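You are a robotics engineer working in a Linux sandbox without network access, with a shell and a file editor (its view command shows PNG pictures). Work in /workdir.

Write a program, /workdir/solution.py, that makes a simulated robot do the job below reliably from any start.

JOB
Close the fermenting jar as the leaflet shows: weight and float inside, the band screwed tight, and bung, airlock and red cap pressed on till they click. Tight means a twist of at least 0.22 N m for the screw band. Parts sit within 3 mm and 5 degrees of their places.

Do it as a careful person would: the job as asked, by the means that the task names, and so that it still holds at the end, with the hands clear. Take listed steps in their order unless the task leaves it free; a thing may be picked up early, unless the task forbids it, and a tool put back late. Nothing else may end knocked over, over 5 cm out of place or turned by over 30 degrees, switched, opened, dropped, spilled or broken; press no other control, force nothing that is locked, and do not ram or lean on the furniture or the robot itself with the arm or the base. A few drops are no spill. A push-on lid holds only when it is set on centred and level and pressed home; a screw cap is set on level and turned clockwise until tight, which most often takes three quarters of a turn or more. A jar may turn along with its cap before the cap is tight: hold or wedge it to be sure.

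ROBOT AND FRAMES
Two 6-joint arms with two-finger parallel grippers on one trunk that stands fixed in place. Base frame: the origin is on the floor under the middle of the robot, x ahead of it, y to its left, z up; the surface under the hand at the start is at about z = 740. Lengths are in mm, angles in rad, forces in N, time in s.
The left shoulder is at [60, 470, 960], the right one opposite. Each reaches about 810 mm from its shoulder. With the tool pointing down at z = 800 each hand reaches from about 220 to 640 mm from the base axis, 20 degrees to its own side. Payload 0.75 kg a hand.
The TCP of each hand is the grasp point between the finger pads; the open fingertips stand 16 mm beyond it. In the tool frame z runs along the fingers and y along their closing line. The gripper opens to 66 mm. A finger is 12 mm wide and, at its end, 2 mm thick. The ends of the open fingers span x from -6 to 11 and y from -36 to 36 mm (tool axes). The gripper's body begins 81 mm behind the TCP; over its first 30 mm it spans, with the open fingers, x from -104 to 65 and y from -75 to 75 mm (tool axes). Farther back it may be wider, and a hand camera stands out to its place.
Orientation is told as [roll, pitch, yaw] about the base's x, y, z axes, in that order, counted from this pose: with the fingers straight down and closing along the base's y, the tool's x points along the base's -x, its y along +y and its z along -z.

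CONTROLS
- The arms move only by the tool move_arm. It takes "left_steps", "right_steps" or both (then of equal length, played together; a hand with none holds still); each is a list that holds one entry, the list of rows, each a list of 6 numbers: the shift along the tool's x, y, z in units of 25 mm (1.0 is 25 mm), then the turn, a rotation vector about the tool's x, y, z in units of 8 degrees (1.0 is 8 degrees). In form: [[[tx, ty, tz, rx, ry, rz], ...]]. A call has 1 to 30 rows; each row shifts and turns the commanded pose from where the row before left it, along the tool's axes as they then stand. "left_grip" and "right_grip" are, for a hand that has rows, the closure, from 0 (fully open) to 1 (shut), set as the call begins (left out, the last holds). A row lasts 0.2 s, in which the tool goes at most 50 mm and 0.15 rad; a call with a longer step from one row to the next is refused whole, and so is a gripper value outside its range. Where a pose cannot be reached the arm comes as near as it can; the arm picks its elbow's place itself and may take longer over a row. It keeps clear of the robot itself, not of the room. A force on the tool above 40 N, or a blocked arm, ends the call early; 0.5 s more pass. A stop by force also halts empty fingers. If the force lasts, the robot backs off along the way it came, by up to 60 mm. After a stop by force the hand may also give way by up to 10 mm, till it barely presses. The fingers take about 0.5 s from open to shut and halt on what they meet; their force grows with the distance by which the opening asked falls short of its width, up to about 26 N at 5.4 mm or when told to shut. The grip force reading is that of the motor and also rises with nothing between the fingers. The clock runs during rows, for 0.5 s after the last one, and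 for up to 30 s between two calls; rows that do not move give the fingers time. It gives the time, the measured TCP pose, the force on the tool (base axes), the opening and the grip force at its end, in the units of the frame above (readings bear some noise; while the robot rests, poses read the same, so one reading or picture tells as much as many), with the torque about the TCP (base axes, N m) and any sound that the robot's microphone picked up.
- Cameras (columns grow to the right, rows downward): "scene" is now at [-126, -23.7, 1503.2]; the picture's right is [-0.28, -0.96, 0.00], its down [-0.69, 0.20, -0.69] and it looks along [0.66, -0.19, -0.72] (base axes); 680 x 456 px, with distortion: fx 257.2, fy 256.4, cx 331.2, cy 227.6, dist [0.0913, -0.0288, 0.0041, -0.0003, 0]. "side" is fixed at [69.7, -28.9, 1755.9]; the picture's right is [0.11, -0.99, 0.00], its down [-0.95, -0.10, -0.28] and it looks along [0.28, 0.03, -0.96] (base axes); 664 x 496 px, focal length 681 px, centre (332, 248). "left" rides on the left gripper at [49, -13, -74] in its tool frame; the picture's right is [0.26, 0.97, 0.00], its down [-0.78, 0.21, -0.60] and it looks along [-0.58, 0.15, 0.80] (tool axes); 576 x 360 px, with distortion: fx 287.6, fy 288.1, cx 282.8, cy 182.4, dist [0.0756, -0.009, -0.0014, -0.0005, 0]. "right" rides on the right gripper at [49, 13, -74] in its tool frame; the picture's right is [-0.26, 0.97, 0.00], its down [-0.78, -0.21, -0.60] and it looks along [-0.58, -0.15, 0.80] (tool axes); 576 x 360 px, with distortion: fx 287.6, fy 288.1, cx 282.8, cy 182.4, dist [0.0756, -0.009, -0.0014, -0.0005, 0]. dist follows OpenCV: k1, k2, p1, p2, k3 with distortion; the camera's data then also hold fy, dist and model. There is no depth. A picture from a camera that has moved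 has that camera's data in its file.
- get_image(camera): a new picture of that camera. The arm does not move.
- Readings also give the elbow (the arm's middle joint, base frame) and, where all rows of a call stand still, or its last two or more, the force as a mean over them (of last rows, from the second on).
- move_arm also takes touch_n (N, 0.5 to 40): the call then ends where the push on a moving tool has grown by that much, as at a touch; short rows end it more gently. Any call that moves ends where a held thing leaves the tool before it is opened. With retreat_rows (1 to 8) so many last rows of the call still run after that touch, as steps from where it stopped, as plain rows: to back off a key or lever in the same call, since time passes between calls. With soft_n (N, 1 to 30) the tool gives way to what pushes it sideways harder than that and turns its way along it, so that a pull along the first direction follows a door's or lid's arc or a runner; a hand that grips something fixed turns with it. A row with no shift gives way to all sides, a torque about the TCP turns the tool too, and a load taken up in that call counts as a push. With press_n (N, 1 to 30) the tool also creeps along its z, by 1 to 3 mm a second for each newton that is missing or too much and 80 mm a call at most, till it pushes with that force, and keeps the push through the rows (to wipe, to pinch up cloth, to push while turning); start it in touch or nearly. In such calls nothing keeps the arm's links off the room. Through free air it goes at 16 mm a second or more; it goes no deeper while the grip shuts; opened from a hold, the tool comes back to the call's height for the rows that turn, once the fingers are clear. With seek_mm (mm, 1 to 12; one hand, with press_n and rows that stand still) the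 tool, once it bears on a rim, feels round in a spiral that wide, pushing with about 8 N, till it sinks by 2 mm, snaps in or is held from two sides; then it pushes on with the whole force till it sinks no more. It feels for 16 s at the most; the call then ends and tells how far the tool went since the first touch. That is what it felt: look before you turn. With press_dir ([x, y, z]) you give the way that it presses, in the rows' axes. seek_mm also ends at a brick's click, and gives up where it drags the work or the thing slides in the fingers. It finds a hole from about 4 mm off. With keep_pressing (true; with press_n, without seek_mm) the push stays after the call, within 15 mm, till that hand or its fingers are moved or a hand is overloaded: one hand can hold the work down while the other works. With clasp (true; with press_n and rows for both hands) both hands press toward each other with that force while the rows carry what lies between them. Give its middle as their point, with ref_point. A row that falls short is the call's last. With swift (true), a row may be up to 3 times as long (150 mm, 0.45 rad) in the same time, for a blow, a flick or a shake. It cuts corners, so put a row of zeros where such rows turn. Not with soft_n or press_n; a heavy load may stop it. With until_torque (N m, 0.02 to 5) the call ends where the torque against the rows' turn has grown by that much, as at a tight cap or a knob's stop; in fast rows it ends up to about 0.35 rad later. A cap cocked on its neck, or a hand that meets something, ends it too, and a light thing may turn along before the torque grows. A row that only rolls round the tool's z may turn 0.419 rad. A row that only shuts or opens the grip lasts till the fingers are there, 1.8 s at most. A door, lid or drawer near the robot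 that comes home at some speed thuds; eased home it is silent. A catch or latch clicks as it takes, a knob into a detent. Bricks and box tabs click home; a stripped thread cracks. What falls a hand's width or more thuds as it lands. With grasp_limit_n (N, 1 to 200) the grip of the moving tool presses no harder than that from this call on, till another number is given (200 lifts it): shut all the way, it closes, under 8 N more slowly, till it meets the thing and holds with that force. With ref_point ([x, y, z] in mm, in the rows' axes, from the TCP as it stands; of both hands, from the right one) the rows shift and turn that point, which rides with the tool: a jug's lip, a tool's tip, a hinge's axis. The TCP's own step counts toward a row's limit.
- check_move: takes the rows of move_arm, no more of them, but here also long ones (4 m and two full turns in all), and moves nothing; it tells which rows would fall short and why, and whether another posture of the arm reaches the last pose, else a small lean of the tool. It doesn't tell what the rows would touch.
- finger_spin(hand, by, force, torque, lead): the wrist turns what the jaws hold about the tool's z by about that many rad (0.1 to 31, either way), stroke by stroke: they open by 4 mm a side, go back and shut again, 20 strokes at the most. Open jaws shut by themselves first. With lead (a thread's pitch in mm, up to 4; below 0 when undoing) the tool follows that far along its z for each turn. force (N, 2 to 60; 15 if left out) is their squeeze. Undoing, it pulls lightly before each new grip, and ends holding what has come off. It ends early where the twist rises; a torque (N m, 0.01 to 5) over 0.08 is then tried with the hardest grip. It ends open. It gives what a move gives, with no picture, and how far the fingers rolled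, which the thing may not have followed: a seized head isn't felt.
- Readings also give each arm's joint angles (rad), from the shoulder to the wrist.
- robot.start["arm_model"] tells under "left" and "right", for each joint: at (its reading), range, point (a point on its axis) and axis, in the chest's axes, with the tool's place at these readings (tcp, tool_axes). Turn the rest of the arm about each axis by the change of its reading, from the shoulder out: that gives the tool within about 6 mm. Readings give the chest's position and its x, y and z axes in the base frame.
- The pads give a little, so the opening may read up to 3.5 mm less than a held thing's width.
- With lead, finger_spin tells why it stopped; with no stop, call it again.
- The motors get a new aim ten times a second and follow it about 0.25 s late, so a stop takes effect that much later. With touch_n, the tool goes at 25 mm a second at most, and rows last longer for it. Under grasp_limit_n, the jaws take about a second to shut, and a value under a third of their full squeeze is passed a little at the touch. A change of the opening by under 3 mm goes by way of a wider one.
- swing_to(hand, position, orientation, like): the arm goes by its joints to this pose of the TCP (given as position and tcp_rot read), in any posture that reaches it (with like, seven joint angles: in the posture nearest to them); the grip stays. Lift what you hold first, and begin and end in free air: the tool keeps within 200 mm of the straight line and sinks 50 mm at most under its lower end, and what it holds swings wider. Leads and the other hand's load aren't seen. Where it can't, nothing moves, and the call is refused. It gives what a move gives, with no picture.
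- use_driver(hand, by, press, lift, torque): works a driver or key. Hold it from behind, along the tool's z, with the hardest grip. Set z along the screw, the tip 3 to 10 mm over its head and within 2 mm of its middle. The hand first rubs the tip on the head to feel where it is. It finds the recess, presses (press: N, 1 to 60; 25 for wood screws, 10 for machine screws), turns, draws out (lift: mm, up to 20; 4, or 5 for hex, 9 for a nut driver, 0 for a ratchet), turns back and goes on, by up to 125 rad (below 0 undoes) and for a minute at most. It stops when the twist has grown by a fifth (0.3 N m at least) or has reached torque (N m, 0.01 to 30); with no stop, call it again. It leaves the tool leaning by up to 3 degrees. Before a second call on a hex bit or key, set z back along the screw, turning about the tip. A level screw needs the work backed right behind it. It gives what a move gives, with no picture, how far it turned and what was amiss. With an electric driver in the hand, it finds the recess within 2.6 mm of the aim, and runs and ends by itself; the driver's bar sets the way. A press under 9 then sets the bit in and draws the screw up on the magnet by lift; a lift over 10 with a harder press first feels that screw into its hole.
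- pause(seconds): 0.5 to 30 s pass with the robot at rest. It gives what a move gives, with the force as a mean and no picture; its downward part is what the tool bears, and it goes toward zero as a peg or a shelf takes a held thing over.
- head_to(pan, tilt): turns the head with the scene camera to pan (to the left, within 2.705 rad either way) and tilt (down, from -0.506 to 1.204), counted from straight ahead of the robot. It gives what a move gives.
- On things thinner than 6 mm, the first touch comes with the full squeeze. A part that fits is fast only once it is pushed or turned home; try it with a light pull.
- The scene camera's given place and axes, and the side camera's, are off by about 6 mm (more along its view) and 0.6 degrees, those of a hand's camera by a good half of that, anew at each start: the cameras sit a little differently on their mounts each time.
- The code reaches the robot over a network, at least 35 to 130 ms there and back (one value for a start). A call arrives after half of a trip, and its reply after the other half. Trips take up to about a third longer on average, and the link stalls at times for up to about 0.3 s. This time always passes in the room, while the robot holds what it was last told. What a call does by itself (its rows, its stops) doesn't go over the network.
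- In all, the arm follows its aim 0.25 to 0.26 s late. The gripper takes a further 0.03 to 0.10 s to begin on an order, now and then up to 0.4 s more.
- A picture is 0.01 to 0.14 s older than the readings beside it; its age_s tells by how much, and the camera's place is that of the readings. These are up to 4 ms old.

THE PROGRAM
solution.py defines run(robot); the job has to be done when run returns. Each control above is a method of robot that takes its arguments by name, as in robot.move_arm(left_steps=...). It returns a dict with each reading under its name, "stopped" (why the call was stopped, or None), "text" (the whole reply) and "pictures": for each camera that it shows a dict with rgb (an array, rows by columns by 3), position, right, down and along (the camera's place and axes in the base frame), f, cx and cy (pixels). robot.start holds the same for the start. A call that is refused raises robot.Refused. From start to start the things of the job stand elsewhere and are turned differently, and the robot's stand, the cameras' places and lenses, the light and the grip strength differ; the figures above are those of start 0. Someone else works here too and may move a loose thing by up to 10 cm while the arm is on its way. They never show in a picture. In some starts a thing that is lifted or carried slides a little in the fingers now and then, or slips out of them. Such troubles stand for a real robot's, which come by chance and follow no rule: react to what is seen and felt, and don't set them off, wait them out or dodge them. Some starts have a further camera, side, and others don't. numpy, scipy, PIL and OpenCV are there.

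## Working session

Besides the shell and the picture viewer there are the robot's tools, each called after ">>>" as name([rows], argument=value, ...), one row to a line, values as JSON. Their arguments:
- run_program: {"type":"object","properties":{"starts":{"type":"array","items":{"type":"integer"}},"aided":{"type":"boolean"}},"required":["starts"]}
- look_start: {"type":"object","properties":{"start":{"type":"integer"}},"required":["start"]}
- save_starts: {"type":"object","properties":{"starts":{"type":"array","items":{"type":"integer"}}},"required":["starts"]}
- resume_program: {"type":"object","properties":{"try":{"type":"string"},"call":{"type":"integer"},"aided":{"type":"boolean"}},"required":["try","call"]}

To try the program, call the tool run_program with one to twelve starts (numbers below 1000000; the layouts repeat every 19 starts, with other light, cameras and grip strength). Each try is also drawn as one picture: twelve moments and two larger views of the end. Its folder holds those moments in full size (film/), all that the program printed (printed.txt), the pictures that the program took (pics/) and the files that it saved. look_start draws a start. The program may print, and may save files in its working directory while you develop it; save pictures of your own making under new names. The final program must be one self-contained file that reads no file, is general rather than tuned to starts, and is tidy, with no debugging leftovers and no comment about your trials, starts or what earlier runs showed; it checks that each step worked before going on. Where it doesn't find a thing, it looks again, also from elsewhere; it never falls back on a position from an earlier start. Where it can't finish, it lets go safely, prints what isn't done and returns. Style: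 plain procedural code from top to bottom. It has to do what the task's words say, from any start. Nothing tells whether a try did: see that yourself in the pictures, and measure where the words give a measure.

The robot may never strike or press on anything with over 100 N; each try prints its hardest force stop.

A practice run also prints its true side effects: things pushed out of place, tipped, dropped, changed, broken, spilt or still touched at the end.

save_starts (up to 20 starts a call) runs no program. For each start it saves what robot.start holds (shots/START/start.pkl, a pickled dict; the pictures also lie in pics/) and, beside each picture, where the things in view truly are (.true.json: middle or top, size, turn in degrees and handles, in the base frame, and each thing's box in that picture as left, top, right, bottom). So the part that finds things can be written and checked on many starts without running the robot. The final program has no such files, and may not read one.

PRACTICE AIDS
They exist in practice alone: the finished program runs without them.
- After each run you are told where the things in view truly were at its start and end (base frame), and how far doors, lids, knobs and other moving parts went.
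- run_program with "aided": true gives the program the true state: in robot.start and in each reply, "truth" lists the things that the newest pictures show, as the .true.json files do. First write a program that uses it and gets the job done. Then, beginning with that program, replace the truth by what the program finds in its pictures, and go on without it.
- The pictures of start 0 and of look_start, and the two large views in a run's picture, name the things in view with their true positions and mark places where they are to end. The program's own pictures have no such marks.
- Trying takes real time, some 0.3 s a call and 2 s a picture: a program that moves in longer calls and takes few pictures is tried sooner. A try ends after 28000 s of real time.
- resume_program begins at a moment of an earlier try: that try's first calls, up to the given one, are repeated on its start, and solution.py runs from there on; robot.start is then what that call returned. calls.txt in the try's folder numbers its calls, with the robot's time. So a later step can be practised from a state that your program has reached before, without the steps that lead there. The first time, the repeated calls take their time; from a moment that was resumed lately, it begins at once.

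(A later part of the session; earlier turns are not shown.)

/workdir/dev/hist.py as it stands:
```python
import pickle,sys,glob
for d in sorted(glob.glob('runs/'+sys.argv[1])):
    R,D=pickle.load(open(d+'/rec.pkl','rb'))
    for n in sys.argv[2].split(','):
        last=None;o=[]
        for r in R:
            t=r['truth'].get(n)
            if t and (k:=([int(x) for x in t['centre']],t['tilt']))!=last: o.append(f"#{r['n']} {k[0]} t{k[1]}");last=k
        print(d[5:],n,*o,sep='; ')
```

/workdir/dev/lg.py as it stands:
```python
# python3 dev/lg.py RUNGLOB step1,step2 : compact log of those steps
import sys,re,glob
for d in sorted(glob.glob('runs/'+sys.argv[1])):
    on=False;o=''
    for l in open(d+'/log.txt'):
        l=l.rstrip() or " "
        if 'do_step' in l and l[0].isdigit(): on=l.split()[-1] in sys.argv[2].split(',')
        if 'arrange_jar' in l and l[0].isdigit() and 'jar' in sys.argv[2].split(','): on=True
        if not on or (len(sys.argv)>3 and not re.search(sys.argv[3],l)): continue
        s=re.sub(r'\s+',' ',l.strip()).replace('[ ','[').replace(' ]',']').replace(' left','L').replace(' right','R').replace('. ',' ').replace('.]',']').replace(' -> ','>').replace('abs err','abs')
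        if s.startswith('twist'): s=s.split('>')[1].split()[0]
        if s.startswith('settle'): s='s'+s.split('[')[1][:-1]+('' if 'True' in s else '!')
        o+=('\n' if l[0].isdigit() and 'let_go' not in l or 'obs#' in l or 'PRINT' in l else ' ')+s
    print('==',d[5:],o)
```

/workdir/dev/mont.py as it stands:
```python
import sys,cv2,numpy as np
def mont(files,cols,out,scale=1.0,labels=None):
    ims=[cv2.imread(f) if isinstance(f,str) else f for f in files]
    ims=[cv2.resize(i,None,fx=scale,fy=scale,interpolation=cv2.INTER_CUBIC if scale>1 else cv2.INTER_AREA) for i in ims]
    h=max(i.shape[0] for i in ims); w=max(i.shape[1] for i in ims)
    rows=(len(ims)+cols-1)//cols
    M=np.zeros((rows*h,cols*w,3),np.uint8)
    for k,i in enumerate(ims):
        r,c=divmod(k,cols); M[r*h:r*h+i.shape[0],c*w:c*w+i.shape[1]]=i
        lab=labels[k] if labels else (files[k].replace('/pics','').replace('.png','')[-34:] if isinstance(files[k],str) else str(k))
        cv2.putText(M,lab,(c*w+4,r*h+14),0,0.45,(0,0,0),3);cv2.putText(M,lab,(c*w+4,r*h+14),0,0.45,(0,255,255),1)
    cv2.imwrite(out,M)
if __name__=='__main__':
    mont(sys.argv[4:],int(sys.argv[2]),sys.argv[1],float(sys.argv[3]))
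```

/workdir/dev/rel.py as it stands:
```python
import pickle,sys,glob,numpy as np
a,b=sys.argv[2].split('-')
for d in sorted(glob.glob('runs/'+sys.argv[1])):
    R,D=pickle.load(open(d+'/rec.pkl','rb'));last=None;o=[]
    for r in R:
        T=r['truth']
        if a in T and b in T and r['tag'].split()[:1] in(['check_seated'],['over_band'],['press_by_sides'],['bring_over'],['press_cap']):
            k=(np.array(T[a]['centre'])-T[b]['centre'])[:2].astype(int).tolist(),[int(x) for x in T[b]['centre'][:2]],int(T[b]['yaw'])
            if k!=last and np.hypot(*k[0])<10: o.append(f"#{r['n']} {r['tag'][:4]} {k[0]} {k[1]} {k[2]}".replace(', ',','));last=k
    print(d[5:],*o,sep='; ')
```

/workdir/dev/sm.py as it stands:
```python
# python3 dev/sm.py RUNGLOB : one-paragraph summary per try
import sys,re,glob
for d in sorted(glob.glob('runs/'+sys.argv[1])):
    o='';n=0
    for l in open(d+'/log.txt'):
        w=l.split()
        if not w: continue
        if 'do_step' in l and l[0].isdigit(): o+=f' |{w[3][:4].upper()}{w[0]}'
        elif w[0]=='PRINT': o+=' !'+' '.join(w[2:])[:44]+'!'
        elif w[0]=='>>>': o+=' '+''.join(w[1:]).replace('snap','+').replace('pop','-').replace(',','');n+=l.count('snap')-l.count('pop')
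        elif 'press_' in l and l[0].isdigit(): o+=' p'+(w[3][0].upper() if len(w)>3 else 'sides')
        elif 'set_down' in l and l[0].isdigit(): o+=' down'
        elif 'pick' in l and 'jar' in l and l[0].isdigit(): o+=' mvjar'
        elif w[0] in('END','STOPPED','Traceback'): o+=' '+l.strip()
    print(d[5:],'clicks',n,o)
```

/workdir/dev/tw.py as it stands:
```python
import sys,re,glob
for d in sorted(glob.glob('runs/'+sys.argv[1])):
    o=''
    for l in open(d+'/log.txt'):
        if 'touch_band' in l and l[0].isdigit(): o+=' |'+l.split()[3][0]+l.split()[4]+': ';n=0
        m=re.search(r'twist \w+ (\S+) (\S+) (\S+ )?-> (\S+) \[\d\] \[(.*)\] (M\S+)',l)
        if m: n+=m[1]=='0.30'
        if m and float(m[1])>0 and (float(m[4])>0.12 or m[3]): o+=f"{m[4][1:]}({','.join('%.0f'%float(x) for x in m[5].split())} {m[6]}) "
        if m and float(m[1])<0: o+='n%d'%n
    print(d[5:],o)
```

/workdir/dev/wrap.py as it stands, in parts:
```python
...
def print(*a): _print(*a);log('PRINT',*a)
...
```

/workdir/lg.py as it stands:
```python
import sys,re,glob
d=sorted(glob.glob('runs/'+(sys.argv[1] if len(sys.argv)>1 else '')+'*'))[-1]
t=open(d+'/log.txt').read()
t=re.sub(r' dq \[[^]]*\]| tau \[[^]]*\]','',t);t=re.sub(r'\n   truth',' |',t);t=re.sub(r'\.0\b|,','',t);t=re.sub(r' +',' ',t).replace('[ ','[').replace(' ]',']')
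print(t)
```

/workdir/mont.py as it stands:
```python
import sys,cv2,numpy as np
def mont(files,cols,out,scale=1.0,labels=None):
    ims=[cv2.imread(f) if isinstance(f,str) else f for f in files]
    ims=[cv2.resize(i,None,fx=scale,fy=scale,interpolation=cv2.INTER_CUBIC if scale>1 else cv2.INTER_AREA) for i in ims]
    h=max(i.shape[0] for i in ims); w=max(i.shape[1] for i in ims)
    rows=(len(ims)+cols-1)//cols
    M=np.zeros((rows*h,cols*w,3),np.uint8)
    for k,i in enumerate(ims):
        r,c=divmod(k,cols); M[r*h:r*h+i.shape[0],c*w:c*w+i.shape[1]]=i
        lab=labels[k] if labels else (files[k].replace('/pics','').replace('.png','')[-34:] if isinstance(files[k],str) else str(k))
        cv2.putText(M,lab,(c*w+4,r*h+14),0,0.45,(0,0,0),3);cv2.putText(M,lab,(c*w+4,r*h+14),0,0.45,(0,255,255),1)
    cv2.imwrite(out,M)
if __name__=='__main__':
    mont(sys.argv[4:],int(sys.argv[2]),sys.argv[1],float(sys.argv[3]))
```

```bash
cd /workdir && cp -r src src_047 && python3 dev/sm.py '047*'; head -60 runs/047_start214/log.txt
```

```text
047_start192 clicks 3  |CALI0 |JAR'51 mvjar |WEIG95 |LID153 |BAND200 |SCRE250 |BUNG367 pB + |AIRL455 pA + |FLOA537 |CAP589 - psides + pC + END 701 real 932
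047_start194 clicks 3  |CALI0 |JAR'49 |WEIG49 |LID106 |BAND146 |SCRE191 |BUNG309 pB + |AIRL385 pA + |FLOA477 |CAP528 pC + END 600 real 776
047_start199 clicks 3  |CALI0 |JAR'52 |WEIG52 |LID111 |BAND154 |SCRE202 |BUNG317 pB + |AIRL404 pA + |FLOA479 |CAP525 pC + END 591 real 815
047_start207 clicks 3  |CALI0 |JAR'51 mvjar |WEIG98 |LID159 |BAND198 |SCRE249 |BUNG361 down pB + |AIRL474 pA + |FLOA564 |CAP617 !the cap is not where it should be! |CAP654 pC + END 726 real 927
047_start208 clicks 3  |CALI0 |JAR'53 mvjar |WEIG94 |LID149 |BAND185 |SCRE226 |BUNG351 pB + |AIRL433 pA + |FLOA537 |CAP589 pC + END 662 real 822
047_start209 clicks 3  |CALI0 |JAR'52 mvjar |WEIG97 |LID150 |BAND181 |SCRE239 |BUNG349 pB + |AIRL416 pA + |FLOA486 |CAP546 pC + END 610 real 794
047_start214 clicks 0  |CALI0 |JAR'52 mvjar STOPPED stopped in row 13 (left hand): the held thing left the tool; the commanded pose is now the measured one !the left arm was stopped on its way! down !the jar is not where it should be! !not found: jar! !not found: jar! !not found: jar! !done: jar's place, weight, lid, band, screwi! END 593 real 633
047_start216 clicks 3  |CALI0 |JAR'54 !the jar is not where it should be! mvjar |JAR'124 |WEIG124 |LID186 |BAND231 |SCRE280 |BUNG393 pB + |AIRL478 pA + |FLOA566 |CAP622 pC + END 699 real 885
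047_start217 clicks 3  |CALI0 |JAR'52 |WEIG52 |LID107 |BAND145 |SCRE211 |BUNG321 pB + |AIRL400 pA + |FLOA493 |CAP543 pC + END 609 real 782
047_start219 clicks 3  |CALI0 |JAR'52 mvjar |WEIG91 |LID151 !the lid is not where it should be! |LID209 |BAND250 |SCRE311 |BUNG422 pB + |AIRL492 pA + |FLOA590 |CAP646 - psides + pC + END 745 real 959
047_start221 clicks 3  |CALI0 |JAR'50 |WEIG50 |LID118 |BAND164 |SCRE206 |BUNG319 !the bung is not where it should be! |BUNG346 down pB + |AIRL460 pA + |FLOA552 |CAP607 pC + END 677 real 874
047_start226 clicks 3  |CALI0 |JAR'50 mvjar |WEIG88 |LID137 |BAND169 |SCRE205 |BUNG314 down !the bung has shifted in the fingers! down |BUNG415 !the bung is not where it should be! mvjar |BUNG472 pB + |AIRL554 pA + |FLOA635 |CAP683 pC + END 757 real 981
0 #0 do_step calibration
52 #30 survey ({} {} {} {})
52 #30 do_step jar's place
52 #30 arrange_jar
      best_place -> ([404.   68.  739.4] left 0.50) [0]
52 #30 inspect left jar 0.50
   saw [438.1 243.2 738.2] ax [-0.0, -0.0, 1.0] m 0.83 c 0.00 mid [438.  243.1 805.7] TRUE [434.0, 244.0, 807.0] t0
62 #32 pick left jar 0.50
      settle left -> True [2]
      lower left -> -4.95 [6] [-4.1  2.6 -3.7]
      grip left 0 200 -> 59.40 [1]
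   STOPPED stopped in row 13 (left hand): the held thing left the tool; the commanded pose is now the measured one
PRINT Trouble: the left arm was stopped on its way
84 #46 take_stock
88 #47 survey ()
88 #47 set_down left
PRINT Trouble: the jar is not where it should be
88 #47 take_stock
      grip left 66.00 -> 65.80 [1]
90 #48 survey ()
   find jar None TRUE [301.0, 315.0, 775.0] t90
   find jar None TRUE [301.0, 315.0, 775.0] t90
   find jar None TRUE [301.0, 315.0, 775.0] t90
   find jar None TRUE [301.0, 315.0, 775.0] t90
   find jar None TRUE [301.0, 315.0, 775.0] t90
   find jar None TRUE [301.0, 315.0, 775.0] t90
   find jar None TRUE [301.0, 315.0, 775.0] t90
   find jar None TRUE [301.0, 315.0, 775.0] t90
   find jar None TRUE [301.0, 315.0, 775.0] t90
   find jar None TRUE [301.0, 315.0, 775.0] t90
   find jar None TRUE [301.0, 315.0, 775.0] t90
PRINT Trouble: not found: jar
251 #107 take_stock
256 #108 survey ()
   find jar None TRUE [301.0, 315.0, 775.0] t90
   find jar None TRUE [301.0, 315.0, 775.0] t90
   find jar None TRUE [301.0, 315.0, 775.0] t90
   find jar None TRUE [301.0, 315.0, 775.0] t90
   find jar None TRUE [301.0, 315.0, 775.0] t90
   find jar None TRUE [301.0, 315.0, 775.0] t90
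   find jar None TRUE [301.0, 315.0, 775.0] t90
   find jar None TRUE [301.0, 315.0, 775.0] t90
   find jar None TRUE [301.0, 315.0, 775.0] t90
   find jar None TRUE [301.0, 315.0, 775.0] t90
   find jar None TRUE [301.0, 315.0, 775.0] t90
PRINT Trouble: not found: jar
418 #167 take_stock
424 #168 survey ()
   find jar None TRUE [301.0, 315.0, 775.0] t90
   find jar None TRUE [301.0, 315.0, 775.0] t90
   find jar None TRUE [301.0, 315.0, 775.0] t90
   find jar None TRUE [301.0, 315.0, 775.0] t90
   find jar None TRUE [301.0, 315.0, 775.0] t90
   find jar None TRUE [301.0, 315.0, 775.0] t90
   find jar None TRUE [301.0, 315.0, 775.0] t90
   find jar None TRUE [301.0, 315.0, 775.0] t90
   find jar None TRUE [301.0, 315.0, 775.0] t90
   find jar None TRUE [301.0, 315.0, 775.0] t90
   find jar None TRUE [301.0, 315.0, 775.0] t90
PRINT Trouble: not found: jar
```

View /workdir/runs/047_start214/film.png

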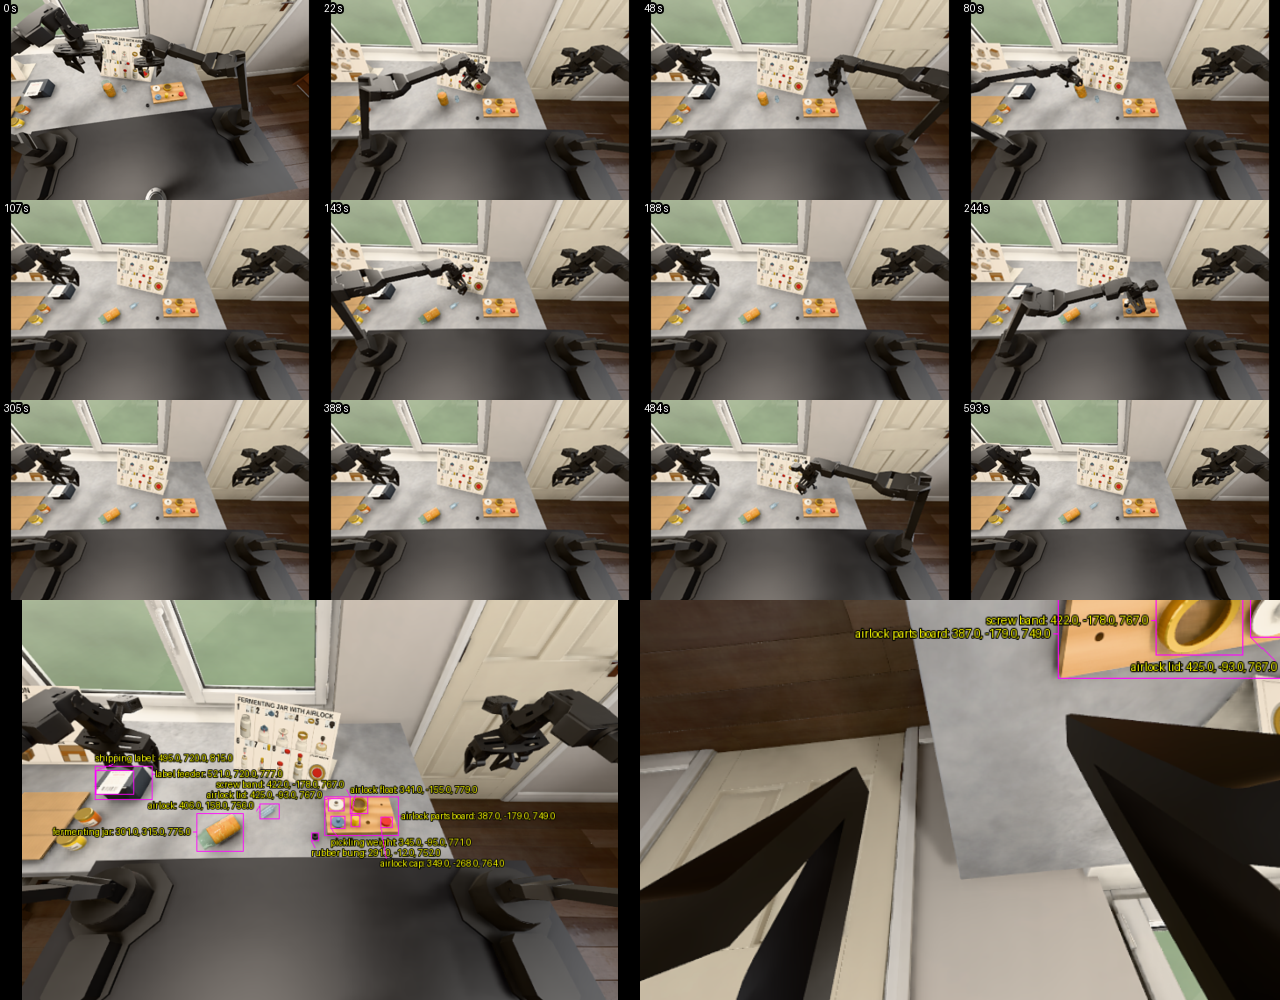

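```bash
cd /workdir && ls runs/047_start214/film; sed -n 36,50p runs/047_start214/calls.txt | cut -c1-260; grep -h "best_place" runs/04[67]*/log.txt; for r in runs/04[67]*; do grep -H -A4 "pick .* jar" $r/log.txt | grep -E "lower|grip" | tr '\n' ' ' | cut -c1-200; echo; done
```

```text
00_0s.png
01_22s.png
02_48s.png
03_80s.png
04_107s.png
05_143s.png
06_188s.png
07_244s.png
08_305s.png
09_388s.png
10_484s.png
11_593s.png
36 68.4 s move_arm
37 69.8 s move_arm
38 71.2 s move_arm
39 72.4 s move_arm
40 73.6 s move_arm
41 74.8 s move_arm
42 76.5 s move_arm
43 77.9 s move_arm
44 80.3 s move_arm
45 83.5 s move_arm
46 84.3 s swing_to
47 88.0 s move_arm
48 90.5 s move_arm
49 93.3 s move_arm
50 93.3 s get_image
      best_place -> ([420.   68.  739.7] left 0.50) [0]
      best_place -> ([420.7  64.7 739.9] None None) [0]
      best_place -> ([316.   60.  738.8] left 0.50) [0]
      best_place -> ([355.9   8.8 739.4] None None) [0]
      best_place -> ([356.   84.  738.9] left 0.50) [0]
      best_place -> ([332.  108.  739.5] left 0.50) [0]
      best_place -> ([333.6 106.6 738.8] None None) [0]
      best_place -> ([441.2  91.3 738.6] None None) [0]
      best_place -> ([440.1  90.1 739.2] None None) [0]
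      best_place -> ([446.6  93.  738.1] None None) [0]
      best_place -> ([324.  132.  739.4] left 0.50) [0]
      best_place -> ([327.1 129.8 737.9] None None) [0]
      best_place -> ([324.   76.  738.6] left 0.50) [0]
      best_place -> ([388.   76.  738.7] left 0.50) [0]
      best_place -> ([380.   84.  738.8] left 0.50) [0]
      best_place -> ([380.   84.  738.8] None None) [0]
      best_place -> ([372.   76.  739.8] left 0.50) [0]
      best_place -> ([374.9  77.7 738.7] None None) [0]
      best_place -> ([340.  124.  739.5] left 0.50) [0]
      best_place -> ([342.5 124.  738.8] None None) [0]
      best_place -> ([342.5 124.  738.8] None None) [0]
      best_place -> ([341.3 123.6 739.3] None None) [0]
      best_place -> ([341.3 123.6 739.3] None None) [0]
      best_place -> ([341.3 123.6 739.3] None None) [0]
      best_place -> ([341.3 123.6 739.3] None None) [0]
      best_place -> ([396.  44. 739.] left 0.50) [0]
      best_place -> ([419.3  64.3 738.8] None None) [0]
      best_place -> ([428.   76.  739.7] left 0.50) [0]
      best_place -> ([345.1  64.3 738.9] None None) [0]
      best_place -> ([355.1   9.1 739.4] None None) [0]
      best_place -> ([332.  116.  739.7] left 0.50) [0]
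      best_place -> ([335.3 114.  738.8] None None) [0]
      best_place -> ([460.  100.  738.4] left 0.50) [0]
      best_place -> ([308.   84.  738.6] left 0.50) [0]
      best_place -> ([404.   68.  739.4] left 0.50) [0]
      best_place -> ([332.  188.  739.1] left 0.50) [0]
      best_place -> ([332.  188.  738.9] left 0.50) [0]
      best_place -> ([332.  188.  738.9] None None) [0]
      best_place -> ([407.7  99.7 739.6] None None) [0]
      best_place -> ([348.  148.  738.5] left 0.50) [0]
      best_place -> ([348.1 147.5 738.6] None None) [0]
      best_place -> ([442.9  90.7 738.7] None None) [0]
      best_place -> ([444.5  90.  738.4] None None) [0]
      best_place -> ([332.  116.  739.4] left 0.50) [0]
      best_place -> ([339.3 115.9 738.3] None None) [0]
      best_place -> ([332.   68.  738.3] left 0.50) [0]
runs/046_start192/log.txt-      lower left -> 0.60 [4] [-1.7  1.9  0. ] runs/046_start192/log.txt-      grip left 0 200 -> 56.20 [1] runs/046_start192/log.txt-      lower left -> 2.29 [4] [ 0.2 -0.4 -

runs/046_start194/log.txt-      lower left -> 0.23 [4] [-0.1  0.7 -0.6] runs/046_start194/log.txt-      grip left 0 200 -> 56.50 [1] runs/046_start194/log.txt-      lower left -> 1.05 [5] [-3.6  4.3 -


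runs/046_start200/log.txt-      lower left -> -0.66 [4] [ 2.  -1.6 -1.5] runs/046_start200/log.txt-      grip left 0 200 -> 56.40 [1] runs/046_start200/log.txt-      lower left -> 0.40 [5] [-1.8  3.4 

runs/046_start201/log.txt-      lower left -> -3.14 [5] [-2.7  1.1 -1.5] runs/046_start201/log.txt-      grip left 0 200 -> 56.50 [1] runs/046_start201/log.txt-      lower left -> 1.51 [5] [-1.5  3.7 


runs/046_start203/log.txt-      lower left -> -3.32 [5] [-2.1  2.2 -1.7] runs/046_start203/log.txt-      grip left 0 200 -> 57.00 [1] runs/046_start203/log.txt-      lower left -> 0.94 [5] [-2.4  1.3 

runs/046_start204/log.txt-      lower left -> -0.56 [3] [-2.6  4.3 -3.5] runs/046_start204/log.txt-      grip left 0 200 -> 56.70 [1] runs/046_start204/log.txt-      lower left -> 1.32 [6] [-2.7  5.6 

runs/046_start205/log.txt-      lower left -> 0.63 [5] [ 1.7 -0.6 -0.9] runs/046_start205/log.txt-      grip left 0 200 -> 56.60 [1] runs/046_start205/log.txt-      lower left -> 2.68 [6] [-0.3 -0.9 -

runs/046_start206/log.txt-      lower left -> -1.88 [4] [-0.2 -0.4 -3. ] runs/046_start206/log.txt-      grip left 0 200 -> 56.90 [1] runs/046_start206/log.txt-      lower left -> 2.55 [4] [-1.5  1.9 

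runs/046_start207/log.txt-      lower left -> -1.14 [3] [-0.1  1.1 -0.6] runs/046_start207/log.txt-      grip left 0 200 -> 57.00 [1] runs/046_start207/log.txt-      lower left -> 1.08 [5] [-3.5  2.8 

runs/046_start208/log.txt-      lower left -> -0.02 [5] [ 2.6 -1.5 -1.2] runs/046_start208/log.txt-      grip left 0 200 -> 57.00 [1] runs/046_start208/log.txt-      lower left -> 4.13 [4] [-0.8  2.2 

runs/047_start192/log.txt-      lower left -> -0.26 [4] [-0.3  1.3 -2.2] runs/047_start192/log.txt-      grip left 0 200 -> 56.60 [1] runs/047_start192/log.txt-      lower left -> 1.40 [5] [ 7.5 -7.7 



runs/047_start207/log.txt-      lower left -> -0.54 [3] [-0.1 -0.4 -2. ] runs/047_start207/log.txt-      grip left 0 200 -> 56.80 [1] runs/047_start207/log.txt-      lower left -> 1.19 [5] [-2.5  3.8 

runs/047_start208/log.txt-      lower left -> 0.61 [3] [-3.7  1.9 -2.5] runs/047_start208/log.txt-      grip left 0 200 -> 57.00 [1] runs/047_start208/log.txt-      lower left -> 0.80 [7] [-5.8  4.4 -

runs/047_start209/log.txt-      lower left -> 0.03 [3] [ 0.   1.1 -1.6] runs/047_start209/log.txt-      grip left 0 200 -> 56.70 [1] runs/047_start209/log.txt-      lower left -> 2.37 [5] [ 1.4 -1.3 -

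runs/047_start214/log.txt-      lower left -> -4.95 [6] [-4.1  2.6 -3.7] runs/047_start214/log.txt-      grip left 0 200 -> 59.40 [1] 

runs/047_start216/log.txt-      lower left -> -0.63 [3] [ 3.2 -3.2 -0.1] runs/047_start216/log.txt-      grip left 0 200 -> 56.40 [1] runs/047_start216/log.txt-      lower left -> 1.94 [5] [-1.8  0.8 


runs/047_start219/log.txt-      lower left -> 0.30 [3] [-0.4  2.  -2.9] runs/047_start219/log.txt-      grip left 0 200 -> 56.20 [1] runs/047_start219/log.txt-      lower left -> 0.72 [5] [-1.4  0.1 -


runs/047_start226/log.txt-      lower left -> -0.02 [3] [ 2.1 -2.8 -3.3] runs/047_start226/log.txt-      grip left 0 200 -> 56.80 [1] runs/047_start226/log.txt-      lower left -> 1.40 [5] [-2.4  2.9 
```

```bash
cd /workdir && python3 -c "
from PIL import Image
im=Image.open('runs/047_start214/film/03_80s.png');print(im.size)
w,h=im.size
im.crop((int(w*0.2),int(h*0.2),int(w*0.6),int(h*0.65))).resize((1088,820),Image.LANCZOS).save('v/a.png')"; cat dev/td.py; python3 dev/td.py 047_start214 'pick|arrange' 0 30
```

```text
(640, 400)
exec(open('dev/off.py').read())
R,D=pickle.load(open(f'runs/{sys.argv[1]}/rec.pkl','rb'));n=0
for h,q0,p,L,q,k,t in D:
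    if re.search(sys.argv[2],t):
        n+=1
        if not int(sys.argv[3])<=n<int(sys.argv[4]): continue
        P=lambda q:forward(h,q)[0]+forward(h,q)[1]@[0,0,28]
        A=about(2,SIDE[h]*q0[0]);I=lambda x:np.round(1000*x).astype(int)
        print(len(p),'want',(P(p[-1])-P(q0))@A,'err',(P(q)-P(p[-1]))@A,'dq',I(p[-1]-q0)[[0,1,4]],'eq',I(q-p[-1]),'L',I(L[:,[1,2,4]].T.ravel()),'q4 %.2f'%q[4])
2 want [102.1  -3.1 -15.9] err [-0.4 -0.4 -0.6] dq [  8 339  -9] eq [  4   1   1 -12   0  16] L [ 1  0 -6  0  1  4] q4 0.48
1 want [ 0.3  0.4 -3.4] err [ 0.6 -0.2 -0.7] dq [-4  9 -5] eq [ 0  3 -1  0 -2  0] L [ 1  0 -6  0  1  4] q4 0.47
1 want [-0.6 -0.   0.7] err [-0.2  0.1 -0.7] dq [ 0 -3  4] eq [-1  1  0  3  0 -3] L [ 0 -2 -6  0  1  4] q4 0.48
1 want [ 0.1  0.  -9. ] err [0.6 0.4 2.2] dq [  1  23 -11] eq [ 0 -5 -1 -6  1  5] L [-1 -2 -6  0  1  4] q4 0.47
1 want [-0.7 -0.4 -9.1] err [-0.3 -0.2  1.5] dq [-1 22 -7] eq [ 0 -4  0  1  4  0] L [-1 -2 -6  0  1  4] q4 0.46
1 want [ 0.2  0.  -9. ] err [-0.4  0.2  0.7] dq [  0  23 -13] eq [ -2  -3   1   8   2 -12] L [-1 -2 -6  0  1  4] q4 0.45
1 want [ 0.4  0.1 -2.5] err [-0.1  0.9  0.9] dq [ 2  7 -6] eq [-2 -2 -3  0  7  5] L [-1 -2 -6  0  1  4] q4 0.45
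1 want [ 0.1 -1.  -0.9] err [-0.1  0.9  0.9] dq [ 2  3 -2] eq [-2 -2 -1  1  3 -2] L [-1 -2 -6  0  1  4] q4 0.45
1 want [ 0.  -0.9 -5.4] err [-0.7  0.4 -0.5] dq [ 2 14 -8] eq [-2  1  0  5  3 -9] L [-1 -2 -6  0  1  4] q4 0.45
1 want [ 0.1  0.  12. ] err [-1.9  0.6 -1.9] dq [  1 -30  15] eq [-2  3 -2  1 11  2] L [-1 -2 -6  0  1  4] q4 0.47
2 want [ 2.3 -0.9 81.1] err [ 1.   0.1 -1.1] dq [   2 -152  200] eq [ 1  6 -6 -4  3  5] L [-1 -2 -6  0  1  4] q4 0.68
```

View /workdir/v/a.png

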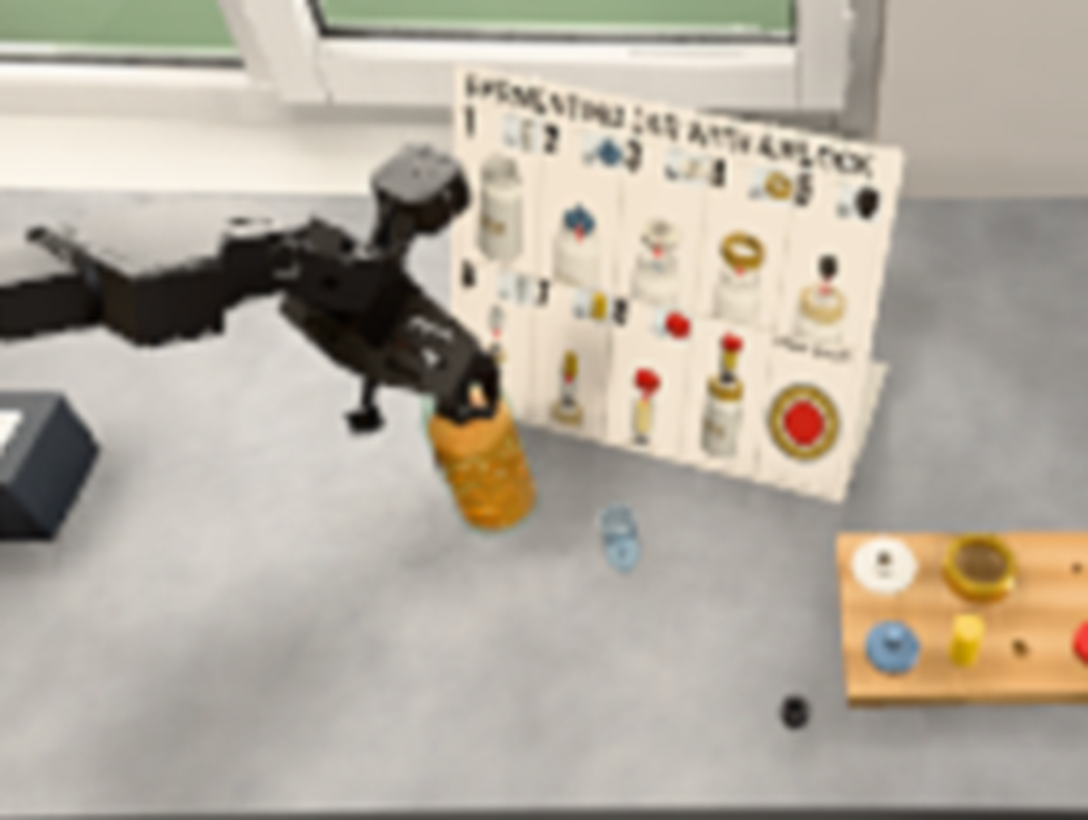

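```bash
cd /workdir && python3 dev/lg.py '047_start226' bung | cut -c1-220 | head -70; grep -B6 -A8 PRINT runs/047_start219/log.txt | cut -c1-200; grep -B4 -A6 PRINT runs/047_start207/log.txt | cut -c1-200
```

```text
== 047_start226 
314 #216 do_step bung
314 #216 inspectR airlock 0.80 -0.00 saw [387 50.7 737.7] ax [-0.0, -0.0, 1.0] m 0.81 c 0.00 mid [387 50.7 775.7] TRUE [385.0, 45.0, 778.0] t0
322 #220 pickR airlock 0.80 -0.00 s1 lowerR>-0.91 [5] [-1.5 -0.2 -1.4] gripR 0 20>31.50 [1]
336 #229 set_downR lowerR>-0.09 [5] [-1.8 -2.4 -3.1] 350 #237 let_goR gripR 50>50.60 [1]
355 #240 inspectR bung 0.90 -0.00 saw [440.8 60.4 738.3] ax [-0.0, 0.0, 1.0] m 0.67 c 0.00 mid [440.8 60.4 750.3] TRUE [439.0, 58.0, 752.0] t0
361 #244 pickR bung 0.90 -0.00 s1 lowerR>0.77 [3] [0.3 -0.5 -2] gripR 0 200>23.00 [1]
371 #251 insertR bung
371 #251 bring_overR bung
obs#256 ja69 we77 li76 ba85 bu29 bung-lid [-21.4 -36.8 45.5] tilt [0 0.2] TRUE [-18 -30 43] tilt 89 abs [0.3 4 -1.7]
PRINT Trouble: the bung has shifted in the fingers
379 #256 take_stock
388 #258 survey ()
388 #258 set_downR lowerR>0.39 [13] [-1.6 -2.8 -0.6] 411 #273 let_goR gripR 40>40.00 [1]
415 #275 arrange_jar best_place>([339.3 115.9 738.3] None None) [0]
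415 #275 do_step bung
415 #275 inspectR bung 0.90 0.00
PRINT Trouble: the bung is not where it should be
417 #277 take_stock
425 #279 survey () find bung [505.6 111.1 752.1] ax [-0.79, 0.61, -0.0] m 0.84 c 0.58 mid [496.1 118.5 752.1] TRUE [496.0, 113.0, 751.0] t90
435 #284 arrange_jar best_place>([332 68 738.3]L 0.50) [0]
441 #285 inspectL jar 0.50 saw [340.6 115.2 739.8] ax [0.0, 0.0, 1.0] m 0.65 c 0.00 mid [340.6 115.2 807.3] TRUE [339.0, 112.0, 807.0] t0
445 #288 pickL jar 0.50 s2 lowerL>0.11 [3] [-0.7 1.5 -0.9] gripL 0 200>62.30 [1] lowerL>1.35 [5] [-1.2 0.2 -3.7] 468 #304 let_goL gripL 66>66.00 [1]
472 #307 do_step bung
472 #307 inspectL bung 0.60 2.90 saw [506.8 110.8 752.7] ax [-0.8, 0.6, -0.0] m 0.62 c 0.00 mid [497.2 117.9 752.7] TRUE [496.0, 113.0, 751.0] t90
482 #311 pickL bung 0.60 2.90 s2 lowerL>-0.14 [4] [-1 1.4 -0.3] gripL 0 200>21.60 [1]
495 #320 insertL bung
495 #320 bring_overL bung
obs#325 ja88 we72 li79 ba82 bu49 bung-lid [-19.5 36.1 42.8] tilt [0.1 0.1] TRUE [-18 36 40] tilt 5 abs [1.2 2.8 -0.9] s1 s2
obs#331 ja85 we71 li72 ba84 bu43 bung-lid [0 0.1 21.1] tilt [-0.5 1.2] TRUE [1 0 20] tilt 5 abs [0.8 3.5 -0.7] s0 lowerL>0.43 [3] [0.7 -0.7 -1.6] lowerL>-0.18 [1] [0.9 -2.6 -1.8] 519 #335 let_goL gripL 40>39.80 [1]
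522 #337 is_seatedL bung
obs#340 ja78 we80 li75 ba86 bu78 bung-lid [-0.1 -0.3 6.3] tilt [-0 0] TRUE [0 0 7] tilt 0 abs [1.3 3.5 -0.5]
525 #340 press_top bung
obs#343 ja89 we75 li66 ba88 bu69 bung-lid [-0 -0.3 6.6] tilt [-0 -0] TRUE [0 0 7] tilt 0 abs [0.8 3.8 -0.4] s0 s1 s1 s0 s0 s1 s1 s1 s0 s2 >>> snap
   saw [382.7 -10.1 757.8] ax [-0.0, 0.0, 1.0] m 0.58 c 0.00 mid [382.7 -10.1 766.8] TRUE [383.0, -14.0, 767.0] t0
160 #99 pick left lid 0.30 0.01
      settle left -> True [2]
      lower left -> -2.92 [5] [-1.6  2.1 -1.2]
      grip left 0 200 -> 0.00 [1]
      grip left 40 -> 40.00 [1]
PRINT Trouble: the lid is not where it should be
176 #110 take_stock
183 #112 survey ()
   find lid None TRUE [334.0, -31.0, 767.0] t0
   find lid [336.3 -27.8 758.7] ax [-0.0, 0.0, 1.0] m 0.64 c 0.21 mid [336.3 -27.8 767.7] TRUE [334.0, -31.0, 767.0] t0
209 #123 arrange_jar
      best_place -> ([348.1 147.5 738.6] None None) [0]
209 #123 do_step lid
209 #123 inspect right lid 0.60 -0.00
622 #432 pick right cap 0.70 -0.00
      settle right -> True [1]
      lower right -> 7.49 [3] [-7.3 -8.2 17.5]
      grip right 54 -> 53.80 [1]
PRINT Trouble: the cap is not where it should be
632 #439 take_stock
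642 #443 survey ()
   find cap [ 337.8 -190.7  757. ] ax [-0.0, -0.0, 1.0] m 0.93 c 0.29 mid [ 337.8 -190.7  763. ] TRUE [335.0, -195.0, 764.0] t0
654 #448 arrange_jar
      best_place -> ([335.3 114.  738.8] None None) [0]
654 #448 do_step cap
```

```bash
cd /workdir && python3 dev/tw.py '047*' | cut -c1-250; python3 dev/rel.py '047*' weight-jar | cut -c1-200 | tail -14
```

```text
047_start192  |l-2.90: n17 |l-2.90: .13(-9,9,19 M-0.40) .19(-1,1,24 M-0.23) .29(-4,7,20 M-0.46) .46(-4,7,27 M-0.37) .55(9,-9,33 M0.24) n13
047_start194  |l-2.90: n17 |l-2.90: .36(-4,8,18 M-0.02) .38(2,-4,30 M-0.28) .46(0,-1,29 M-0.16) n10
047_start199  |l-2.90: n17 |l-2.90: .26(-3,3,20 M-0.36) .35(5,-7,32 M0.31) .47(-1,3,28 M-0.06) .53(0,0,27 M-0.02) n11
047_start207  |l-2.90: n17 |l-2.90: .27(-3,3,19 M-0.35) .39(1,-2,28 M-0.13) .43(-2,2,26 M-0.01) n10
047_start208  |l-2.90: n17 |l-2.90: .23(4,-2,26 M-0.06) .32(7,-8,34 M-0.01) .34(6,-5,34 M0.06) .42(-13,13,25 M-0.05) .43(-10,11,25 M-0.03) n10
047_start209  |l-2.90: n17 |l-2.90: .26(-2,2,20 M-0.15) .41(-1,0,28 M-0.19) .39(-1,1,27 M-0.15) n10
047_start214 
047_start216  |l-2.90: .13(2,-1,21 M0.20) n17 |l-2.90: .34(0,-1,20 M-0.18) .35(-1,1,25 M-0.54) .43(3,-2,26 M-0.13) .50(4,-4,29 M0.04) n11
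047_start217  |l-2.90: n17 |l-2.90: .23(-6,6,17 M0.13) .41(-2,2,26 M0.04) .51(2,-2,28 M0.01) n10
047_start219  |l-2.90: n17 |l-2.90: .28(1,-1,21 M-0.28) .26(-2,2,25 M-0.46) .45(-1,0,27 M-0.22) .52(1,-1,27 M-0.01) n10
047_start221  |l-2.90: n17 |l-2.90: .31(0,-0,21 M0.15) .43(-5,4,26 M0.12) .44(-4,3,25 M0.07) n10
047_start226  |l-2.90: n17 |l-2.90: .27(-4,5,20 M-0.21) .33(3,-4,32 M-0.32) .41(-0,2,28 M0.02) .38(3,-4,31 M-0.07) n10
047_start192; #114 brin [-1,0] [427,76] -62; #259 brin [0,0] [441,83] -96
047_start194; #80 brin [0,0] [337,65] 28; #228 brin [1,0] [340,66] 20
047_start199; #81 brin [0,0] [357,11] -113; #227 brin [0,0] [361,11] -128
047_start207; #116 brin [-1,-1] [333,110] -120; #290 brin [-1,-1] [335,111] -128
047_start208; #105 brin [1,-1] [460,106] -136; #248 brin [1,-1] [467,108] -153
047_start209; #107 brin [0,1] [310,79] -6; #248 brin [0,1] [313,79] -14
047_start214
047_start216; #126 brin [0,0] [332,185] 38; #265 brin [0,0] [334,188] 22
047_start217; #76 brin [-1,0] [403,103] 56; #220 brin [0,0] [406,103] 49; #281 brin [0,-1] [406,104] 49
047_start219; #137 brin [1,-1] [348,145] -102; #170 brin [2,-1] [348,145] -102; #281 brin [2,-1] [351,146] -109
047_start221; #92 brin [1,0] [440,88] 105; #273 brin [0,0] [444,88] 95
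047_start226; #101 brin [0,0] [334,110] -120; #255 brin [0,0] [339,112] -133; #324 brin [0,0] [331,61] -138
```

```bash
cd /workdir && grep -B9 -A2 PRINT runs/047_start207/log.txt | cut -c1-200; python3 dev/td.py 047_start207 'pick right cap' 0 30; python3 dev/hist.py 047_start207 cap | tail -8; cat dev/rd.py; python3 dev/rd.py 047_start226 'bung' 3 1 0:6
```

```text
615 #426 is_seated left float
   obs#429 ja89 we69 li78 ba87 bu75 ai77 fl91 float-airlock [ 0.  -0.6 29.9] tilt [-0.1 -0.1] TRUE [ 0. -1. 29.] tilt 0 abs err [ 0.4  3.  -0.6]
617 #429 do_step cap
617 #429 inspect right cap 0.70 -0.00
   saw [ 340.  -206.   756.6] ax [-0.0, 0.0, 1.0] m 0.71 c 0.00 mid [ 340.  -206.   762.6] TRUE [328.0, -203.0, 764.0] t0
622 #432 pick right cap 0.70 -0.00
      settle right -> True [1]
      lower right -> 7.49 [3] [-7.3 -8.2 17.5]
      grip right 54 -> 53.80 [1]
PRINT Trouble: the cap is not where it should be
632 #439 take_stock
642 #443 survey ()
2 want [ 43.3 -10.7 -15.3] err [2.1 0.3 2. ] dq [-24 140  11] eq [ -2  -4  -6 -16   8  12] L [-3 -5 -5  5  4  4] q4 -0.27
1 want [-2.2 -0.3 -6. ] err [-0.5 -0.9 -0.3] dq [ 2 18 -6] eq [-3  0  0 -3  2 -2] L [-2 -2 -1  7  3  1] q4 -0.28
1 want [ 0.6  0.8 -9. ] err [ 2.1 -0.8  2.8] dq [  3  39 -46] eq [-1 -7 -3  3  3  3] L [-2 -2 -1  7  2  0] q4 -0.32
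1 want [-2.1  0.7 -8.1] err [ 6.2 -0.2  8. ] dq [  1  28 -20] eq [  0 -16  -5   3  -2  10] L [-2 -2 -1  7  2  0] q4 -0.34
1 want [ -6.3   0.  -12.5] err [ 9.4 -0.5 12.2] dq [ 0 33 -2] eq [ -3 -24  -5  -8 -11  26] L [-2 -2 -1  7  2  0] q4 -0.36
1 want [-0.2  0.4 25. ] err [-0.1  0.2  0.1] dq [   2 -101  108] eq [ -4   0   0 -30   1  24] L [-2 -2 -1  7  2  0] q4 -0.25
2 want [ 39.9  -5.3 -16.8] err [ 2.7 -0.3  2.1] dq [-11 140   8] eq [ -2  -2  -8 -32   6  27] L [-6 -8 -4  6  4  6] q4 -0.07
1 want [-2.9  0.3 -6.2] err [-0.5 -1.  -1.1] dq [ 2 15  0] eq [ -2   3  -1   8   1 -17] L [-5 -7  0  8  3  3] q4 -0.07
1 want [0.6 1.1 1.2] err [ 0.3 -1.1 -0.1] dq [ 2 -3  0] eq [ -2   1  -1   8   0 -12] L [-6 -8  0  9  3  3] q4 -0.07
1 want [-0.6  1.1 -0.3] err [0.5 0.  0.5] dq [2 0 3] eq [  1  -1   0  25  -3 -27] L [-6 -9  1  9  3  3] q4 -0.07
1 want [-0.3 -0.3 -9. ] err [-0.2  1.2  0.8] dq [ -2  32 -31] eq [  1  -3   0 -39   4  30] L [-6 -8  1  9  3  4] q4 -0.10
1 want [ 0.3 -1.  -6.5] err [0.1 0.7 0.3] dq [  0  24 -27] eq [ -1  -1  -1 -41   3  32] L [-6 -8  1  9  3  4] q4 -0.12
047_start207; cap; #4 [328, -203, 764] t0; #445 [335, -195, 764] t0; #463 [320, 77, 1003] t1; #471 [334, 111, 973] t1; #479 [335, 111, 962] t0
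import pickle,glob,cv2,re,sys,numpy as np
sys.path.insert(0,'/workdir')
from mont import mont
np.set_printoptions(precision=1,suppress=True,linewidth=200)
def load(d):
    d=d if d.startswith('runs') else glob.glob('runs/'+d)[0]
    R,D=pickle.load(open(d+'/rec.pkl','rb'))
    F=sorted((f for f in glob.glob(d+'/pics/*.png')),key=lambda f:int(f.split('/')[-1].split('_')[0]))[-len(R):]
    for r,f in zip(R,F):
        assert r['cam'] in f;r['file']=f;r['pic']['rgb']=cv2.imread(f)[...,::-1].copy()
    return R
def bgr(r): return (r['pic']['rgb'][::-1,::-1,::-1] if r['cam'] in('left','right') else r['pic']['rgb'][...,::-1]).copy()
if __name__=='__main__':
    R=[r for d in sys.argv[1].split(',') for r in (lambda R:eval('R['+sys.argv[5]+']') if len(sys.argv)>5 else R)([r for r in load(d) if re.search(sys.argv[2],r['tag']+' '+r['cam'])])]
    mont([bgr(r) for r in R],int(sys.argv[3]),'v/a.png',float(sys.argv[4]),[f"{r['n']} {r['tag']} {r['cam']}" for r in R]);print(len(R))
6
```

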